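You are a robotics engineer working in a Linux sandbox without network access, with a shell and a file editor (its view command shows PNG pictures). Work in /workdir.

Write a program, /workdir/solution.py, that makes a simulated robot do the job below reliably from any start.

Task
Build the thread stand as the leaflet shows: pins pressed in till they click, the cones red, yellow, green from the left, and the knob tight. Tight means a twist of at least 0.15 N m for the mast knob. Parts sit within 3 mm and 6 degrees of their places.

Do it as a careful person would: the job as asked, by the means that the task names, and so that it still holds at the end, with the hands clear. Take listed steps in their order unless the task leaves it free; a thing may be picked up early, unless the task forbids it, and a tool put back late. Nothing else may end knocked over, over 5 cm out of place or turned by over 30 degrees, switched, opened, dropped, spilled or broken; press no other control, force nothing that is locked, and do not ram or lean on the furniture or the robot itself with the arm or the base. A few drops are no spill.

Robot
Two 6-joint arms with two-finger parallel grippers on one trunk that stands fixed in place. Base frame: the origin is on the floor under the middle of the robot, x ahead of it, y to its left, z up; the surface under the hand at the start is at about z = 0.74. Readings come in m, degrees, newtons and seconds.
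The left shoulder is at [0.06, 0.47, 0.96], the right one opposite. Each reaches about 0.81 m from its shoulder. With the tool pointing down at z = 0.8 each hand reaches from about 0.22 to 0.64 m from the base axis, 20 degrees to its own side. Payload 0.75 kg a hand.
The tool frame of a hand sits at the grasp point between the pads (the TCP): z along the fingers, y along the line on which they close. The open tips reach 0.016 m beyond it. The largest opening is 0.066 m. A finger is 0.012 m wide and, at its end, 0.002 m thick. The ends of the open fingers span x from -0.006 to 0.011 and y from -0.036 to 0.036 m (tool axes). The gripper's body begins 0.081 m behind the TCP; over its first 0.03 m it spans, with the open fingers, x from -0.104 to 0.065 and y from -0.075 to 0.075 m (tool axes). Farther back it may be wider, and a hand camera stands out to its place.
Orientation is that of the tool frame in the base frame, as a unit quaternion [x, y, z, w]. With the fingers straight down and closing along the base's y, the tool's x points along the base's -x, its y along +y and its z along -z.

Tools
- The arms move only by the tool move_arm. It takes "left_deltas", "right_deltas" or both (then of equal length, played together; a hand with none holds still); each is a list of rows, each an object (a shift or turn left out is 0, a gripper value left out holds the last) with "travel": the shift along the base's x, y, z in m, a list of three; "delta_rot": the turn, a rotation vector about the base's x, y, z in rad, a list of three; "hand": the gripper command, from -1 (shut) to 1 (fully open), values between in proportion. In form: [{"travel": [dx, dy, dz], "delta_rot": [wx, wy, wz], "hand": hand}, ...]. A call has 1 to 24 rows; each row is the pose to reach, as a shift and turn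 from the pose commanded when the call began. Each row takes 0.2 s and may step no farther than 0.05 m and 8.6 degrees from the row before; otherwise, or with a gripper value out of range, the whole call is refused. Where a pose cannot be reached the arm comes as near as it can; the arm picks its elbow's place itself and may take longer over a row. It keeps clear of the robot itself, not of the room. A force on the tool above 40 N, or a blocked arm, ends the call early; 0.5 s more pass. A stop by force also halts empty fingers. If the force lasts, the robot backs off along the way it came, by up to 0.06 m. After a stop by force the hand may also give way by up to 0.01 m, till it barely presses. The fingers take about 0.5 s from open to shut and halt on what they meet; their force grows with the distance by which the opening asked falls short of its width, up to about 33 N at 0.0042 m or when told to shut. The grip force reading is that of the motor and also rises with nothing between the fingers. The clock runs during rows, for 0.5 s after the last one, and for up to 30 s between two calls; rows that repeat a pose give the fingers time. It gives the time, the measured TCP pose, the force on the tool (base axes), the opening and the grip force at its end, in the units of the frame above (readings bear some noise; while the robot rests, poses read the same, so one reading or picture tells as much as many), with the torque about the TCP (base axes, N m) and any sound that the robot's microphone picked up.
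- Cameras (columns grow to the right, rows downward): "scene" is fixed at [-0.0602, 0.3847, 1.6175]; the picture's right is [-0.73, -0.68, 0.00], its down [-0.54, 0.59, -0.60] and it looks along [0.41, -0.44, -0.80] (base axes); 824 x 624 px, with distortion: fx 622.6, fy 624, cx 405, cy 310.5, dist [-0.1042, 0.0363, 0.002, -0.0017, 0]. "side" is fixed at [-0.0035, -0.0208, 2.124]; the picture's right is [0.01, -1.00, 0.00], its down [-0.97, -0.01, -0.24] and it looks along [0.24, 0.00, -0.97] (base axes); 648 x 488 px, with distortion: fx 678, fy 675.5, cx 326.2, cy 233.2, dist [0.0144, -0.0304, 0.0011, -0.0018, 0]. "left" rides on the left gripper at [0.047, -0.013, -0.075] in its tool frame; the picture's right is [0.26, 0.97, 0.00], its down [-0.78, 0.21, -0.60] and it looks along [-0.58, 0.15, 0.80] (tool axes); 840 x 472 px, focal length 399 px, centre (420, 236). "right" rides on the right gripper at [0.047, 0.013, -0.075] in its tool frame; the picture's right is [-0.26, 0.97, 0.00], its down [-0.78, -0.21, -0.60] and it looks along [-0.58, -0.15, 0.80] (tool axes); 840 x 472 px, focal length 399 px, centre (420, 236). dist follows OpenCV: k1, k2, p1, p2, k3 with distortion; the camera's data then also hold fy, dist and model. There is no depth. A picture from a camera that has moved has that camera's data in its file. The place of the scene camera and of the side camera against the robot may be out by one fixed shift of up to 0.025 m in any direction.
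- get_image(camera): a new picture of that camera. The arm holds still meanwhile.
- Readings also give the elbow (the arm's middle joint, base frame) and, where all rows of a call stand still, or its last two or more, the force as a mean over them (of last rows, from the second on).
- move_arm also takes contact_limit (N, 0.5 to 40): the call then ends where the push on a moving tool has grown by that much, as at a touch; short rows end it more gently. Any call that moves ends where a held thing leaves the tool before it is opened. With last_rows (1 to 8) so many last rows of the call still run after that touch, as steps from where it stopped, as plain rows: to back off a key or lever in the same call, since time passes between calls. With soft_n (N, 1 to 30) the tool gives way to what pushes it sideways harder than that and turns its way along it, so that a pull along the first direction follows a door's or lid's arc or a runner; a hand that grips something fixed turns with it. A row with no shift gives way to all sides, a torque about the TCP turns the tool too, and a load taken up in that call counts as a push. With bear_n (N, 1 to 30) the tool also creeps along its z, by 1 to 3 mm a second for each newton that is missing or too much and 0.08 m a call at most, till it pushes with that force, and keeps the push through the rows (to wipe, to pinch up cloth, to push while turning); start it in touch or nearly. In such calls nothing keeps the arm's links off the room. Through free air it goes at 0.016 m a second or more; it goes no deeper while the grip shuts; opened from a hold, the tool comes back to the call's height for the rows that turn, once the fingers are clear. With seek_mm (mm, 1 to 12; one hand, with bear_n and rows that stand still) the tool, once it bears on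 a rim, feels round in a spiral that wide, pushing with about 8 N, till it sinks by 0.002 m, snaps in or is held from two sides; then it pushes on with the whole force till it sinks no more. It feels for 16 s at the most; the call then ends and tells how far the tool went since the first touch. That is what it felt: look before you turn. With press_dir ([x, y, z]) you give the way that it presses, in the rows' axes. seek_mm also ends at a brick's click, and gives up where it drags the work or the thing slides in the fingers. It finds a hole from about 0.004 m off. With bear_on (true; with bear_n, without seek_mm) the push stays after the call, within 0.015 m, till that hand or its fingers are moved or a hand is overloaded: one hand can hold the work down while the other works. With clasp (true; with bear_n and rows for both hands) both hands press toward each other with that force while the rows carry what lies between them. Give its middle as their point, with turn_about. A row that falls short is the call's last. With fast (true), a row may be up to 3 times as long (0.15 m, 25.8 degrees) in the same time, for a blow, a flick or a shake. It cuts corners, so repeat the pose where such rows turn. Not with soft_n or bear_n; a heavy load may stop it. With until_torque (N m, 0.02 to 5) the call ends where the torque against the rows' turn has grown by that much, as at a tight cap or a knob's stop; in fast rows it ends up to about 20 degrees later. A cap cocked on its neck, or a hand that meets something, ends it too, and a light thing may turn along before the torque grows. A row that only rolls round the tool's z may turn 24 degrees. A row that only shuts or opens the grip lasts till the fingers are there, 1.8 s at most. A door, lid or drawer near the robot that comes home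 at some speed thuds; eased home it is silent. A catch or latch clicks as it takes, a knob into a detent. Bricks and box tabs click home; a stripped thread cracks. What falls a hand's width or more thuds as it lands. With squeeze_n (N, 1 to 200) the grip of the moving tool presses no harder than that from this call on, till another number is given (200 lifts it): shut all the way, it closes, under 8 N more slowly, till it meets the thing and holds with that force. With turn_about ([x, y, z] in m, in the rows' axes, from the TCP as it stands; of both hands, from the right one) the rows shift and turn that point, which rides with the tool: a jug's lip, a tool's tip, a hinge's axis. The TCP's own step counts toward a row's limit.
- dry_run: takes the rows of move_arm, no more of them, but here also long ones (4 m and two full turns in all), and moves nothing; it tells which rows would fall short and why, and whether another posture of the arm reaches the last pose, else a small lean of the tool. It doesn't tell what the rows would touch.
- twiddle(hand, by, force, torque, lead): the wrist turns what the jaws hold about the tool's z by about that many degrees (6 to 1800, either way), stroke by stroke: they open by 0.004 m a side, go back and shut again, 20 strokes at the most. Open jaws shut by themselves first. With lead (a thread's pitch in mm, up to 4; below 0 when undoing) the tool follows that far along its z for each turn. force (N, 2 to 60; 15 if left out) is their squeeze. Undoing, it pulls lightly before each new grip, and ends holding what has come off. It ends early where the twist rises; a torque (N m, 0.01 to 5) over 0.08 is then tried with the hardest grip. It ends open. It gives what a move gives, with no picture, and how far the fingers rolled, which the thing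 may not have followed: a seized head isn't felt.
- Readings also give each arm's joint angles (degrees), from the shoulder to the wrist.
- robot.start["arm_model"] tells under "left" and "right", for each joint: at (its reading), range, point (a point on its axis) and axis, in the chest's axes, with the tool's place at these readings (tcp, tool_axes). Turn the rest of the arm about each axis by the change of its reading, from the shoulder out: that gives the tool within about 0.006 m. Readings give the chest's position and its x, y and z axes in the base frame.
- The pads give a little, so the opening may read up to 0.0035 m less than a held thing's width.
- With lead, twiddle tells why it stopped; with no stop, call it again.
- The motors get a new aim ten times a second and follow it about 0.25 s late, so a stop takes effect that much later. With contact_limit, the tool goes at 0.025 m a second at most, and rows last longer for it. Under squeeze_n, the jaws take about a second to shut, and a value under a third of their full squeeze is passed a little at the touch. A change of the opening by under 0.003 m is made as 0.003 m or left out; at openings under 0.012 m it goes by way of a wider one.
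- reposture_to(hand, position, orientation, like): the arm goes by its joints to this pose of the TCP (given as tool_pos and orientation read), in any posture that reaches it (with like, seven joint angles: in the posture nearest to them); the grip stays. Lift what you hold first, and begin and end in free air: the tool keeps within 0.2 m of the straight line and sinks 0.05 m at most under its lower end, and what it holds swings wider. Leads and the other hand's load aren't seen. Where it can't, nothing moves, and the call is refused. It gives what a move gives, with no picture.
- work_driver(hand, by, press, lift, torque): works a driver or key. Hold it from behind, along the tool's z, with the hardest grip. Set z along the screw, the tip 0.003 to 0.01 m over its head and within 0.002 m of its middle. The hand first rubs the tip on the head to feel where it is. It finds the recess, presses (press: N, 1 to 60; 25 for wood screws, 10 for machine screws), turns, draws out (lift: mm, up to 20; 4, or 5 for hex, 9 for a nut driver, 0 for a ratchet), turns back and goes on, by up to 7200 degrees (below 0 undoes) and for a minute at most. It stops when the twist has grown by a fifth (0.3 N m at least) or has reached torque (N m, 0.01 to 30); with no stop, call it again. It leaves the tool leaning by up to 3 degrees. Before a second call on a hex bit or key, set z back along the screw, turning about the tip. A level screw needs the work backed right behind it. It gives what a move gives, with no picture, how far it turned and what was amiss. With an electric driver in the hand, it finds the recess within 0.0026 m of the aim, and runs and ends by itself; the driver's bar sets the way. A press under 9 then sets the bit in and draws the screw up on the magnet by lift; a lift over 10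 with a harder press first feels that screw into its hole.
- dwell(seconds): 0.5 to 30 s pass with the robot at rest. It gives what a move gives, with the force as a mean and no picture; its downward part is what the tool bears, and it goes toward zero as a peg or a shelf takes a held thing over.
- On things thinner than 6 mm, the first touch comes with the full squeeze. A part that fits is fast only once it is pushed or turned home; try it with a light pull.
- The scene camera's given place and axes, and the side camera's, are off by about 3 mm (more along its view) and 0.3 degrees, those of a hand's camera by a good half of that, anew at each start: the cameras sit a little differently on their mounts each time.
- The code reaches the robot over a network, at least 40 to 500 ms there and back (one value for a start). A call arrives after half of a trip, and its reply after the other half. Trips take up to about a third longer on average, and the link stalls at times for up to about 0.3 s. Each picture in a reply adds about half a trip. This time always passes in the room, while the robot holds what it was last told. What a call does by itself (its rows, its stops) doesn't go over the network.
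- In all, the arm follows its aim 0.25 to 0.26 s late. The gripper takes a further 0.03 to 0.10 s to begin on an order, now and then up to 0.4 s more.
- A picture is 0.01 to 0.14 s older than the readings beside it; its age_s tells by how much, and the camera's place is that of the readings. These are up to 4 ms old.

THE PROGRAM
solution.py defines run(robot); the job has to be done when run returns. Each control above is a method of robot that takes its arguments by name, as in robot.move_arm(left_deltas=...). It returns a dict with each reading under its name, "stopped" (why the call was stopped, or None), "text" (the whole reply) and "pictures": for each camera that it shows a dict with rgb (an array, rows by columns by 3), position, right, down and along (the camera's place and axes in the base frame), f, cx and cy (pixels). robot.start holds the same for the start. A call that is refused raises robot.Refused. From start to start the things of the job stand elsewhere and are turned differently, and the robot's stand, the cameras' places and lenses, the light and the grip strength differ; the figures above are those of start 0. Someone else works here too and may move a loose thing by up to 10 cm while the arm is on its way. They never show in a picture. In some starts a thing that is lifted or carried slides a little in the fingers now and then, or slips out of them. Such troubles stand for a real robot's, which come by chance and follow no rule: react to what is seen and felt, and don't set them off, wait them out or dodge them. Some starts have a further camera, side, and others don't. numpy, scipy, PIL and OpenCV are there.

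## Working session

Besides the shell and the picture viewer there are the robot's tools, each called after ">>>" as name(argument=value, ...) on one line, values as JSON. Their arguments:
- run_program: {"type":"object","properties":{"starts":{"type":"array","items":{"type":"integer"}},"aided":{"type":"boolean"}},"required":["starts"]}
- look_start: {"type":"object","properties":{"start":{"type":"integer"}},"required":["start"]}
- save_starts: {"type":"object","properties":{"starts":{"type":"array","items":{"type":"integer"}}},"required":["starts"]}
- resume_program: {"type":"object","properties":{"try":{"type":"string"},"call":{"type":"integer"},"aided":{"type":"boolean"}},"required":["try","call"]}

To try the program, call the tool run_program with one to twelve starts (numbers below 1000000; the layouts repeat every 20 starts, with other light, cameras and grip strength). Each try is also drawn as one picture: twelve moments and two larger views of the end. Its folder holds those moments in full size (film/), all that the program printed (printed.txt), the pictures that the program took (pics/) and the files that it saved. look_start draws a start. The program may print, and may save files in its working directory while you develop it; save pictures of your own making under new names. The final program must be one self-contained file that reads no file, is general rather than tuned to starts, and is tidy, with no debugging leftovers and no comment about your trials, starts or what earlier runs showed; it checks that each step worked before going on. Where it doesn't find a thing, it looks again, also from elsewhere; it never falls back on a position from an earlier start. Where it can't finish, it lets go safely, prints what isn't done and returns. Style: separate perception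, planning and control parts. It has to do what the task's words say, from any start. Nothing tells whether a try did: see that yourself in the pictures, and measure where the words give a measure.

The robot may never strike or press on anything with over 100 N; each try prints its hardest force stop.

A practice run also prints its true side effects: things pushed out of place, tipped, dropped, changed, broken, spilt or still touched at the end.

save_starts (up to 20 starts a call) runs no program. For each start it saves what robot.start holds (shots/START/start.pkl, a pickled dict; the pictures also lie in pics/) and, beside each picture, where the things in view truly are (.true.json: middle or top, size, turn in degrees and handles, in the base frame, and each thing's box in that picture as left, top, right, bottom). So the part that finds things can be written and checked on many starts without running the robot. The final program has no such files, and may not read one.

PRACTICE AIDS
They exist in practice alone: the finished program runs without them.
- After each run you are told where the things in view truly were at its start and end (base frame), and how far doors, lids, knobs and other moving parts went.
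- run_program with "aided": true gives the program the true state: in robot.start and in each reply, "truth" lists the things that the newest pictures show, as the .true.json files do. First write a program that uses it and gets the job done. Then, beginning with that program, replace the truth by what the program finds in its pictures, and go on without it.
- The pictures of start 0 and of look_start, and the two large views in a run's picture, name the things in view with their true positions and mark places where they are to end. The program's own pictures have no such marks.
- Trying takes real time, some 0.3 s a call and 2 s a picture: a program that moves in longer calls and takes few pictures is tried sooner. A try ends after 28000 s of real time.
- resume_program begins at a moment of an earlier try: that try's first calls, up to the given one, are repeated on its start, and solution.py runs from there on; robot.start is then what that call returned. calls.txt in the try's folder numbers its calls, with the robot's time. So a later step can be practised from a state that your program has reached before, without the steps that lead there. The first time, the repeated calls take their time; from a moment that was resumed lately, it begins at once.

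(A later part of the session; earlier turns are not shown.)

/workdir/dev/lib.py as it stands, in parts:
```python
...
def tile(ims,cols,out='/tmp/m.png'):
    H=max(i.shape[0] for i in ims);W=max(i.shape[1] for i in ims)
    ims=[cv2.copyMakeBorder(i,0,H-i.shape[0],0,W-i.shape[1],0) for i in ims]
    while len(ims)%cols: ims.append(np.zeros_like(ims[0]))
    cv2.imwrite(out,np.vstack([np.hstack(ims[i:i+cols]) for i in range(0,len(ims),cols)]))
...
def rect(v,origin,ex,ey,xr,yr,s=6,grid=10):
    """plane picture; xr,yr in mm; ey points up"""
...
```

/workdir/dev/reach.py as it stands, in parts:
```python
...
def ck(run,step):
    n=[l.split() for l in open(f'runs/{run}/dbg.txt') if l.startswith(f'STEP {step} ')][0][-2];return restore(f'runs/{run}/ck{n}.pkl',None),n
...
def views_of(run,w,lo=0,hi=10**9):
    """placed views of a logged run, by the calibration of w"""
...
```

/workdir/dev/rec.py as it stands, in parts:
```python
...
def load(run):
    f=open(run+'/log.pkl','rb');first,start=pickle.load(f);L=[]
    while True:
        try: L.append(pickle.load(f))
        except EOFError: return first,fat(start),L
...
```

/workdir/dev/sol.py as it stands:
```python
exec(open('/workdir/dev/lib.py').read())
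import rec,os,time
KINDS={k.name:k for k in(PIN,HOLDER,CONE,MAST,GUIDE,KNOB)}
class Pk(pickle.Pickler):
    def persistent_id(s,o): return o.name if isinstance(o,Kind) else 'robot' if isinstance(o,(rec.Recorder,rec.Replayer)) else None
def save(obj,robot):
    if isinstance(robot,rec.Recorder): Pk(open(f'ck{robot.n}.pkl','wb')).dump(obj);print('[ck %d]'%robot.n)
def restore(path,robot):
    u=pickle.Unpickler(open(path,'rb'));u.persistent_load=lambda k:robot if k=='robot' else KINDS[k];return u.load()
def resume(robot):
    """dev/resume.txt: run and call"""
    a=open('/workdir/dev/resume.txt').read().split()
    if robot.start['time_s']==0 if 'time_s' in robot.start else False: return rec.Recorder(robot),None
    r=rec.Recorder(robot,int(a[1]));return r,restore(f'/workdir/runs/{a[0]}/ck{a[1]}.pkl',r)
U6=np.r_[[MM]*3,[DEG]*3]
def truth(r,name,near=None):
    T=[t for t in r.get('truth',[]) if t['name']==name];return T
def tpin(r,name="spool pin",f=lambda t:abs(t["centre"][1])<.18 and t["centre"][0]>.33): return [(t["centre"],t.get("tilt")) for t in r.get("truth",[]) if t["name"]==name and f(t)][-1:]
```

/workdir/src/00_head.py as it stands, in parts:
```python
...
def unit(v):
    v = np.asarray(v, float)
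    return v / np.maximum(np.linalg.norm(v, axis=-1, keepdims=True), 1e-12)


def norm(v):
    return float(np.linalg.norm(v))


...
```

View /tmp/m.png

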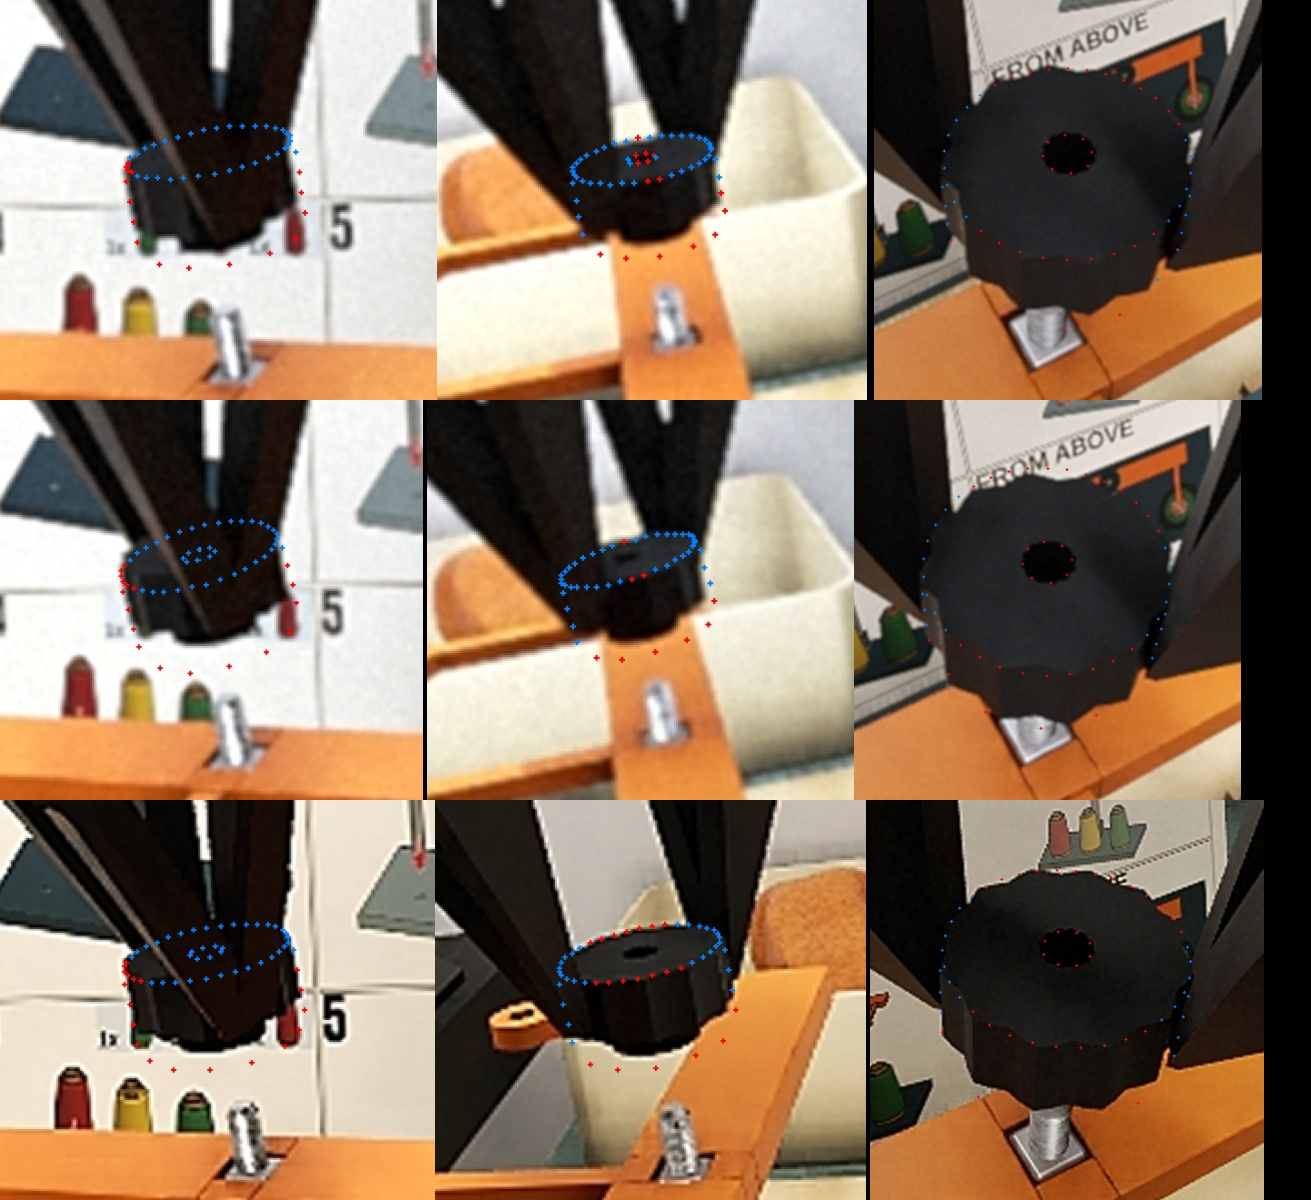

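```bash
cd /workdir; cat > dev/knob.py <<'E'
import sys;sys.path.insert(0,'/workdir/dev')
from reach import *
ims=[]
for run in ('035_start3','035_start13'):
    w,n=ck(run,11);first,start,L=rec.load('runs/'+run)
    T={c[0]:[t for t in c[3].get('truth',[]) if t['name']=='mast knob'] for c in L}
    b=np.r_[[t for t in start['truth'] if t['name']=='stand base'][0]['centre'][:2],.749]
    V=[v for v in views_of(run,w,int(n)) if T[v.n] and T[v.n][0]['centre'][2]>.96]
    for v in V:
        c=np.array(T[v.n][0]['centre'])-b-.008*Z;d=unit(c-v.eye)
        if abs(d[2])<.45 and len(ims)<4:
            print(v.n,v.name,d,norm(c-v.eye),T[v.n][0]);ims.append(rect(v,c,np.cross(unit(d*[1,1,0]),Z),Z,(-22,22),(-16,24),10,5))
    v=V[-2] if V[-2].eye[2]>V[-1].eye[2] else V[-1];c=np.array(T[v.n][0]['centre'])-b+.008*Z;ims.append(rect(v,c,X,Y,(-20,20),(-20,20),10,5));print(unit(c-v.eye))
tile(ims,3)
E
python dev/knob.py
```

```text
833 right [ 0.84  0.43 -0.34] 0.26146571059289864 {'name': 'mast knob', 'centre': [0.415, 0.029, 0.99], 'size': [0.03, 0.03, 0.016], 'yaw': -41.0, 'tilt': 1, 'foot_top_z': [0.982, 0.998]}
835 right [-0.28  0.89 -0.35] 0.2589266017317539 {'name': 'mast knob', 'centre': [0.415, 0.029, 0.99], 'size': [0.03, 0.03, 0.016], 'yaw': -41.0, 'tilt': 1, 'foot_top_z': [0.982, 0.998]}
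928 right [-0.28  0.86 -0.42] 0.268048369503225 {'name': 'mast knob', 'centre': [0.415, 0.03, 0.967], 'size': [0.03, 0.03, 0.016], 'yaw': -64.0, 'tilt': 0, 'foot_top_z': [0.959, 0.975]}
934 right [-0.28  0.86 -0.42] 0.26804835540621796 {'name': 'mast knob', 'centre': [0.415, 0.03, 0.967], 'size': [0.03, 0.03, 0.016], 'yaw': -64.0, 'tilt': 0, 'foot_top_z': [0.959, 0.975]}
[ 0.54  0.13 -0.83]
[-0.03  0.75 -0.66]
```

View /tmp/m.png

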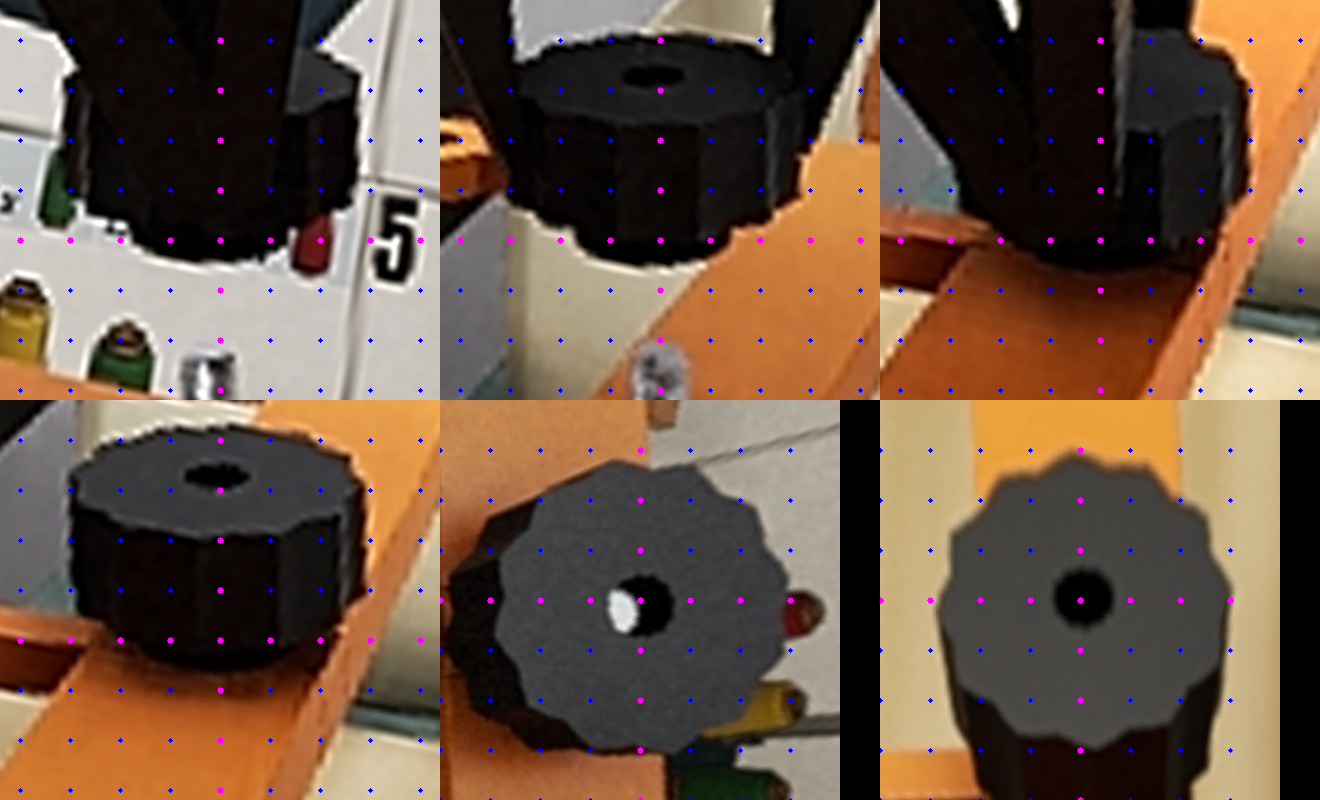

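```bash
cd /workdir; wc -l src/*.py dev/*.py; cat src/00_head.py src/10_kit.py
```

```text
   119 src/00_head.py
   284 src/10_kit.py
   398 src/20_perception.py
   143 src/30_calibration.py
   310 src/40_planning.py
   240 src/50_control.py
   191 src/70_job.py
   289 src/80_steps.py
   116 src/90_run.py
    70 dev/ba0.py
    23 dev/cal1.py
    29 dev/cal2.py
    15 dev/cone.py
    17 dev/cone2.py
     6 dev/cone3.py
     7 dev/ed.py
    38 dev/err0.py
     8 dev/exp.py
    12 dev/exp_pins.py
    16 dev/final.py
    17 dev/fine.py
     9 dev/fine2.py
    14 dev/fine3.py
    11 dev/fine4.py
    11 dev/fine5.py
    25 dev/fing0.py
    67 dev/fing1.py
    25 dev/fr0.py
    10 dev/hist.py
    45 dev/ikfit.py
    41 dev/kin0.py
    14 dev/knob.py
     7 dev/lg.py
    63 dev/lib.py
    19 dev/mkviews.py
    15 dev/mont.py
    13 dev/moved.py
    16 dev/ov0.py
    21 dev/plat.py
    38 dev/play.py
    26 dev/reach.py
    14 dev/reach2.py
    37 dev/rec.py
    10 dev/rp1.py
    16 dev/rp2.py
    12 dev/shelf.py
    18 dev/sol.py
    13 dev/stair.py
    13 dev/stair2.py
    30 dev/stiff.py
    10 dev/t1.py
    16 dev/t2.py
    15 dev/t3.py
    10 dev/t4.py
    14 dev/t5.py
     5 dev/top.py
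    12 dev/trace.py
    70 dev/vis0.py
  3153 total
"""Builds the thread stand: pins, holders, cones, mast, thread guide and knob.

The file runs from the bottom layer up: geometry, the kit's shapes, perception, arm
calibration, planning, control, and the job itself. Lengths are in metres. Places are in the
stand frame: origin on the board under the middle of the base plate, x toward the mast socket,
y to the left, z up.
"""
from collections import namedtuple
from functools import lru_cache
from itertools import islice, product, takewhile

import cv2
import numpy as np
from scipy.linalg import block_diag
from scipy.spatial.transform import Rotation

MM = 0.001
DEG = np.pi / 180
X, Y, Z = np.eye(3)
TWIST_UNITS = np.repeat([MM, DEG], 3)


class Setback(Exception):
    """A step did not work out; the message says what was seen or felt."""


class Stopped(Setback):
    """The robot ended a move early."""


# ==================================================================================================
# Geometry
# ==================================================================================================

def unit(v):
    v = np.asarray(v, float)
    return v / np.maximum(np.linalg.norm(v, axis=-1, keepdims=True), 1e-12)


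def norm(v):
    return float(np.linalg.norm(v))


def skew(v):
    return np.array([[0, -v[2], v[1]], [v[2], 0, -v[0]], [-v[1], v[0], 0]])


def turn(w):
    """The rotation matrix of a rotation vector."""
    angle = norm(w)
    if angle < 1e-12:
        return np.eye(3)
    k = skew(w) / angle
    return np.eye(3) + np.sin(angle) * k + (1 - np.cos(angle)) * k @ k


def rotvec(rotation):
    return Rotation.from_matrix(rotation).as_rotvec()


def pose(place=(0, 0, 0), rotation=None):
    t = np.eye(4)
    t[:3, 3] = place
    if rotation is not None:
        t[:3, :3] = rotation
    return t


def inverse(t):
    return pose(-t[:3, :3].T @ t[:3, 3], t[:3, :3].T)


def carry(t, points):
    return np.asarray(points) @ t[:3, :3].T + t[:3, 3]


def shifted(t, shift):
    return pose(t[:3, 3] + shift, t[:3, :3])


def swung(t, centre, w):
    """The pose t turned by the rotation vector w about a point."""
    r = turn(w)
    return pose(centre + r @ (t[:3, 3] - centre), r @ t[:3, :3])


def nudged(t, twist):
    """The pose t shifted by twist[:3] and turned about its own origin by twist[3:]."""
    return pose(t[:3, 3] + twist[:3], turn(twist[3:]) @ t[:3, :3])


def gap(to, origin):
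    """The twist that nudges one pose onto another."""
    return np.r_[to[:3, 3] - origin[:3, 3], rotvec(to[:3, :3] @ origin[:3, :3].T)]


def lever(arm):
    """Maps a twist about one point to the same motion about a point that lies `arm` from it."""
    m = np.eye(6)
    m[:3, 3:] = -skew(arm)
    return m


def spread(shift, angle):
    """A twist covariance from standard deviations in millimetres and degrees."""
    return np.diag(np.r_[np.broadcast_to(shift, 3) * MM, np.broadcast_to(angle, 3) * DEG] ** 2)


def heading(t):
    return np.arctan2(t[1, 0], t[0, 0])


def lean(t):
    """The angle between a pose's z axis and the vertical."""
    return np.arccos(np.clip(t[2, 2], -1, 1))


def wrapped(angle, period=2 * np.pi):
    return (angle + period / 2) % period - period / 2


# ==================================================================================================
# The shapes of the kit and of the grippers
# ==================================================================================================

BOARD_HEIGHT = 0.749                      # of the board's top over the floor
BOARD_MIDDLE = np.array([8.2, 0, -0.6]) * MM
BOARD_HALF = np.array([165, 400]) * MM
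PLATE_HALF = np.array([64, 135]) * MM
PLATE_TOP = 15.6 * MM
HOLES = [np.array([-20 * MM, y * MM, PLATE_TOP]) for y in (85, 0, -85)]       # from the left
HOLE_RADIUS = 4.15 * MM
SOCKET = np.array([43, 0, 45.7]) * MM
SOCKET_OUTER, SOCKET_INNER = 12.45 * MM, 9 * MM                               # half widths

# One finger in the tool frame, with y counted outward from the face that grips.
FINGER_EDGES = np.array([[[-1.43, -0.05, 16.25], [-14.54, 3.58, -20]],
                         [[-1.43, -0.05, 16.25], [8.5, -0.02, 16.27]],
                         [[8.8, 5.03, 12.3], [14.54, 16.08, -15]]]) * MM
FINGER_HULLS = [np.array([[-1.5, 0, 16.3], [8.5, 0, 16.3], [8.5, 3, 16.3], [-31, 8, -66],
                          [-31, 45, -66], [21, 29, -47], [21, 5, -47]]) * MM,
                np.array([[28, 5, -44], [32, 6, -50], [29, 24, -45], [33, 25, -51], [20, 7, -59],
                          [20, 27, -59], [0, 9, -68], [0, 30, -68], [18, 5, -42],
                          [20, 27, -44]]) * MM]
TIP = np.array([3.5, 0, 16.25]) * MM      # between the ends of the fingers
FULL_OPENING = 66 * MM


GRIPPER_BOXES = np.array([[[-104, -75, -111], [65, 75, -81]], [[-104, -45, -150], [45, 45, -111]],
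                          [[-45, -45, -240], [45, 45, -150]]]) * MM

# A box, or a cylinder about its z axis, by the pose of its middle and its half sizes.
Solid = namedtuple("Solid", "pose half is_round")


def box(low, high, frame=np.eye(4)):
    low, high = np.asarray(low, float), np.asarray(high, float)
    return Solid(frame @ pose((low + high) / 2), (high - low) / 2, False)


def cylinder(radius, bottom, top):
    return Solid(pose(Z * (bottom + top) / 2), np.array([radius, radius, (top - bottom) / 2]), True)


def surface_points(solid, step):
    """Points all over a solid's surface."""
    axes = [np.linspace(-half, half, int(np.ceil(2 * half / step)) + 1) for half in solid.half]
    if solid.is_round:
        points = np.vstack([ring(z * Z, solid.half[0], 12)[:, :3] for z in axes[2]])
    else:
        points = np.stack(np.meshgrid(*axes), -1).reshape(-1, 3)
        points = points[np.isclose(np.abs(points), solid.half).any(1)]
    return carry(solid.pose, points)


def finger_points(points, sign, opening):
    return points * [1, sign, 1] + sign * opening / 2 * Y


@lru_cache(64)
def gripper_points(opening):
    """Points all over a gripper, in its tool frame."""
    parts = np.linspace(0, 1, 9)[:, None, None]
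    hull = FINGER_HULLS[0]
    finger = np.vstack([((1 - parts) * hull[[0, 1, 2, 2, 0]] + parts * hull[[3, 6, 4, 5, 4]]).reshape(-1, 3),
                        FINGER_HULLS[1]])
    return np.vstack([finger_points(finger, sign, opening) for sign in (1, -1)]
                     + [surface_points(box(*corners), step * MM)
                        for corners, step in zip(GRIPPER_BOXES, (16, 30, 30))])


def gripper_solids(tool, opening):
    fingers = [box([-33 * MM, -opening / 2 - 45 * MM, -81 * MM], [33 * MM, opening / 2 + 45 * MM, -15 * MM], tool),
               box([-14 * MM, -opening / 2 - 16 * MM, -15 * MM], [15 * MM, opening / 2 + 16 * MM, TIP[2]], tool)]
    return fingers + [box(*corners, tool) for corners in GRIPPER_BOXES]


# The low things that parts rest on, and on which the fingers may close in: the bench, the plate
# and the blocks around it, the rack for the pins and the two rails.
RESTS = [box(*np.array(corners) * MM) for corners in (
    [(-400, -900, -200), (600, 900, 0)], [(-64, -135, 0), (64, 135, 15.6)],
    [(-71, -147, 0), (71, -111, 10)], [(-71, 111, 0), (71, 147, 10)], [(-121, -351, 0), (-83, -169, 14)],
    [(36, -206, 0), (149, -196, 10)], [(36, -336, 0), (149, -326, 10)])]
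# Besides these, the arms keep off the socket and out of the space behind the board, where the
# leaflet leans, and of that beside it.
FIXTURES = RESTS + [box(SOCKET * X - SOCKET_OUTER * (X + Y), SOCKET + SOCKET_OUTER * (X + Y)),
                    box([0, -0.23, 0], [0.2, 0.23, 0.34], pose([0.178, 0, -0.009], turn(Y * 25 * DEG))),
                    box([-0.3, 0.425, 0], [0.4, 0.9, 0.13])]
# In the robot's base frame: its own platform, and the space outside its shoulders.
SURROUNDINGS = [box([-0.4, -0.7, 0], [0.196, 0.7, 0.835]),
                box([-0.4, 0.6, 0], [1, 0.9, 2]), box([-0.4, -0.9, 0], [1, -0.6, 2])]


def camera_mount(side):
    """The nominal pose of a hand's camera in its tool frame; side is 1 for left, -1 for right."""
    along = unit([-0.5762, 0.1533 * side, 0.8028])
    right = unit([0.2565 * side, 0.9665, 0])
    right = unit(right - along * (right @ along))
    return pose([0.047, -0.01254 * side, -0.0751], np.c_[right, np.cross(along, right), along])


# An edge is sampled as rows of (point, tangent, direction that leads off the surface).
def line(a, b, outward, count):
    a, b = np.asarray(a, float), np.asarray(b, float)
    along = 0.04 + 0.92 * (np.arange(count) + 0.5) / count
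    return np.hstack([a + np.outer(along, b - a), np.tile(unit(b - a), (count, 1)),
                      np.tile(outward, (count, 1))])


def ring(centre, radius, count, start=0.0, end=2 * np.pi):
    angle = start + (np.arange(count) + 0.5) * (end - start) / count
    out = np.c_[np.cos(angle), np.sin(angle), np.zeros(count)]
    return np.hstack([centre + radius * out, np.cross(Z, out), out])


def rectangle(centre, half, step):
    """The four sides of a level rectangle."""
    hx, hy = np.broadcast_to(half, 2)
    return [line(centre + s * a - b, centre + s * a + b, unit(s * a), max(3, int(2 * norm(b) / step)))
            for a, b in ((hx * X, hy * Y), (hy * Y, hx * X)) for s in (1, -1)]


def facing(edge, eye):
    """The cosine between the wall under a sampled edge and the line of sight to it."""
    return (unit(eye - edge[:, :3]) * edge[:, 6:]).sum(1)


def prism_edges(foot, top, eye, step):
    """The edges in sight of a convex body between two level polygons, given counter-clockwise."""
    walls = unit(np.cross(np.roll(foot, -1, 0) - foot, top - foot))
    edges = [np.empty((0, 9))]
    for i, wall in enumerate(walls):
        after = (i + 1) % len(foot)
        for a, b, other in ((top[i], top[after], Z), (foot[i], foot[after], -Z), (foot[i], top[i], walls[i - 1])):
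            sights = np.array([wall, other]) @ unit(eye - (a + b) / 2)
            if sights.prod() < 0 or (sights.min() > 0.12 and wall @ other < 0.5):
                edges.append(line(a, b, unit(wall + other), max(2, int(norm(b - a) / step))))
    return np.vstack(edges)


def polygon(width, corners, height):
    """The corners of a regular polygon of a width across its flats, with a flat toward x."""
    return ring(height * Z, width / 2 / np.cos(np.pi / corners), corners)[:, :3]


def box_edges(solid, eye, step):
    foot, top = (carry(solid.pose, solid.half * [[1, 1, z], [-1, 1, z], [-1, -1, z], [1, -1, z]]) for z in (-1, 1))
    return prism_edges(foot, top, eye, step)


def flanks(bottom, top, eye, count):
    """The two straight outlines of a frustum, whose ends are given as (radius, height)."""
    (r0, z0), (r1, z1) = np.array([bottom, top]) * MM
    at_eye = r0 + (r1 - r0) * (eye[2] - z0) / (z1 - z0)
    half = np.arccos(np.clip(at_eye / max(norm(eye[:2]), 1e-6), -1, 1))
    ways = [turn(Z * (np.arctan2(eye[1], eye[0]) + sign * half)) @ X for sign in (1, -1)]
    edges = np.vstack([line(r0 * way + z0 * Z, r1 * way + z1 * Z, way, count) for way in ways])
    return edges if 0.1 < half < np.pi - 0.1 else edges[:0]


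def rim(radius, height, face, eye, count):
    """What is in sight of the rim of a round end that faces up (1) or down (-1)."""
    edge = ring(height * MM * Z, radius * MM, count)
    return edge if face * unit(eye - height * MM * Z)[2] > 0.15 else edge[facing(edge, eye) > 0.1]


def mouth(edge, eye):
    """The edge of a hole in a part's top, if the top is in sight."""
    return edge if unit(eye - edge[0, :3])[2] > 0.3 else edge[:0]


# ---- the parts: each has its origin in the middle of its foot, and z up as it is fitted -----------

PIN_LENGTH, PEG_LENGTH = 87 * MM, 10.3 * MM
HOLDER_HEIGHT, CONE_HEIGHT, KNOB_HEIGHT, GUIDE_HEIGHT = 30 * MM, 105 * MM, 16 * MM, 8.6 * MM
MAST_SHOULDER, MAST_STUB, MAST_LENGTH = 184.5 * MM, 192.5 * MM, 206 * MM
EYES = [np.array([-63, y, 0]) * MM for y in (85, 0, -85)]
GUIDE_BAR = box([-12 * MM, -100 * MM, 0], [12 * MM, 100 * MM, GUIDE_HEIGHT])
GUIDE_ARMS = [box(eye + [8 * MM, -3 * MM, 0], [-12 * MM, eye[1] + 3 * MM, GUIDE_HEIGHT]) for eye in EYES]
GUIDE_RINGS = [Solid(pose(eye + GUIDE_HEIGHT / 2 * Z), np.array([8 * MM, 8 * MM, GUIDE_HEIGHT / 2]), True)
               for eye in EYES]
MAST_BOXES = [box([-7 * MM, -7 * MM, 0], [7 * MM, 7 * MM, MAST_SHOULDER]),
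              box([-4.7 * MM, -4.7 * MM, MAST_SHOULDER], [4.7 * MM, 4.7 * MM, MAST_STUB])]


def pin_edges(eye):
    return [rim(3.8, 87, 1, eye, 16), flanks((6, 80), (3.8, 87), eye, 3), flanks((6, 12), (6, 80), eye, 16),
            rim(6, 10.3, -1, eye, 10), flanks((3.8, 2), (3.8, 9), eye, 3), rim(3, 0, -1, eye, 8)]


def holder_edges(eye):
    bore = polygon(12.4 * MM, 8, HOLDER_HEIGHT)
    bore = np.vstack([line(a, b, unit((a + b) * [1, 1, 0]), 2) for a, b in zip(bore, np.roll(bore, 1, 0))])
    return [prism_edges(polygon(36.3 * MM, 8, 0), polygon(29.7 * MM, 8, HOLDER_HEIGHT), eye, 3.5 * MM), mouth(bore, eye)]


def cone_edges(eye):
    return [flanks((28.1, 13), (20.65, 91), eye, 20), rim(12.65, 105, 1, eye, 20), rim(12.65, 97.3, -1, eye, 14),
            rim(24.6, 0, -1, eye, 14), mouth(ring(CONE_HEIGHT * Z, 9.7 * MM, 20), eye)]


def mast_edges(eye):
    return [box_edges(MAST_BOXES[0], eye, 4.5 * MM), box_edges(MAST_BOXES[1], eye, 2 * MM),
            flanks((2.4, 194), (2.4, 205), eye, 8)]


def guide_edges(eye):
    top = GUIDE_HEIGHT * Z
    edges = [box_edges(GUIDE_BAR, eye, 6 * MM), mouth(np.vstack(rectangle(top, 5.05 * MM, 2.5 * MM)), eye)]
    for arm, centre in zip(GUIDE_ARMS, EYES):
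        lengthwise = box_edges(arm, eye, 7 * MM)
        edges += [lengthwise[np.abs(lengthwise[:, 3]) > 0.9],
                  ring(centre + top, 8 * MM, 10, 0.6, 2 * np.pi - 0.6), mouth(ring(centre + top, 3.5 * MM, 8), eye)]
    return edges


def knob_edges(eye):
    return [rim(14.4, 16, 1, eye, 36), flanks((14.8, 0), (14.8, 16), eye, 4), rim(13.6, 0, -1, eye, 12),
            mouth(ring(KNOB_HEIGHT * Z, 2.9 * MM, 8), eye)]


# `repeat` is the turn about z after which a part looks the same (0 if it is round).
Kind = namedtuple("Kind", "name solids edges repeat")

PIN = Kind("pin", [cylinder(4 * MM, 0, PIN_LENGTH), cylinder(6 * MM, PEG_LENGTH, 83 * MM)], pin_edges, 0)
HOLDER = Kind("holder", [cylinder(19 * MM, 0, 15 * MM), cylinder(16.5 * MM, 0, HOLDER_HEIGHT)], holder_edges, np.pi / 4)
CONE = Kind("cone", [cylinder(r * MM, 0, z * MM) for r, z in ((28, 35), (25.5, 58), (23, 80), (21, 96), (13, 105))],
            cone_edges, 0)
MAST = Kind("mast", MAST_BOXES + [cylinder(2.5 * MM, MAST_STUB, MAST_LENGTH)], mast_edges, np.pi / 2)
GUIDE = Kind("thread guide", [GUIDE_BAR] + GUIDE_ARMS + GUIDE_RINGS, guide_edges, 2 * np.pi)
KNOB = Kind("knob", [cylinder(15 * MM, 0, KNOB_HEIGHT)], knob_edges, 0)

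# A way for a part to rest: its pose but for place and heading, and the level cuts through it by
# which it is spotted, as (height in mm, colour, whether the colour ends there).
Stance = namedtuple("Stance", "pose cuts")


def stances(kind, colour):
    return {"pin": [Stance(pose(3.3 * MM * Z), [(90, colour, True)])],
            "holder": [Stance(pose(), [(29.5, colour, True)])],
            "cone": [Stance(pose(), [(14, colour, False), (50, colour, False), (88, colour, False),
                                     (104.5, "black", True)])],
            "mast": [Stance(pose([-MAST_LENGTH / 2, 0, 17 * MM], turn(Y * np.pi / 2)),
                            [(23.5, colour, True), (19, colour, True)])],
            "thread guide": [Stance(pose(10 * MM * Z), [(18, colour, True)]), Stance(pose(), [(8, colour, True)])],
            "knob": [Stance(pose(), [(15.5, colour, True)])]}[kind.name]


def is_low(solid):
    return any(solid is rest for rest in RESTS)


def placed(solids, t):
    return [solid._replace(pose=t @ solid.pose) for solid in solids]


def distances(points, solids):
    """The distance from each point to the nearest solid; below zero inside it."""
    least = np.ones(len(points))
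    for solid in solids:
        local = np.abs(carry(inverse(solid.pose), points))
        if solid.is_round:
            local[:, 0], local[:, 1] = np.hypot(local[:, 0], local[:, 1]), 0
        over = local - solid.half
        least = np.minimum(least, np.linalg.norm(np.maximum(over, 0), axis=1) + np.minimum(over.max(1), 0))
    return least


def blocked(eye, points, solids, swell=0.0):
    """Which points lie behind or inside a solid, as seen from a place."""
    hit = np.zeros(len(points), bool)
    for solid in solids:
        local, half = inverse(solid.pose), solid.half + swell
        start = carry(local, eye)
        run = carry(local, points) - start + 1e-12
        bounds = np.sort([(-half - start) / run, (half - start) / run], axis=0)
        if solid.is_round:
            flat = (run[:, :2] ** 2).sum(1)
            nearest = -(run[:, :2] @ start[:2]) / flat
            chord = np.sqrt(np.maximum(nearest ** 2 - (start[:2] @ start[:2] - half[0] ** 2) / flat, 0))
            bounds[:, :, :2] = np.array([nearest - chord, nearest + chord])[..., None]
        hit |= np.maximum(bounds[0].max(1), 0) < np.minimum(bounds[1].min(1), 1)
    return hit
```

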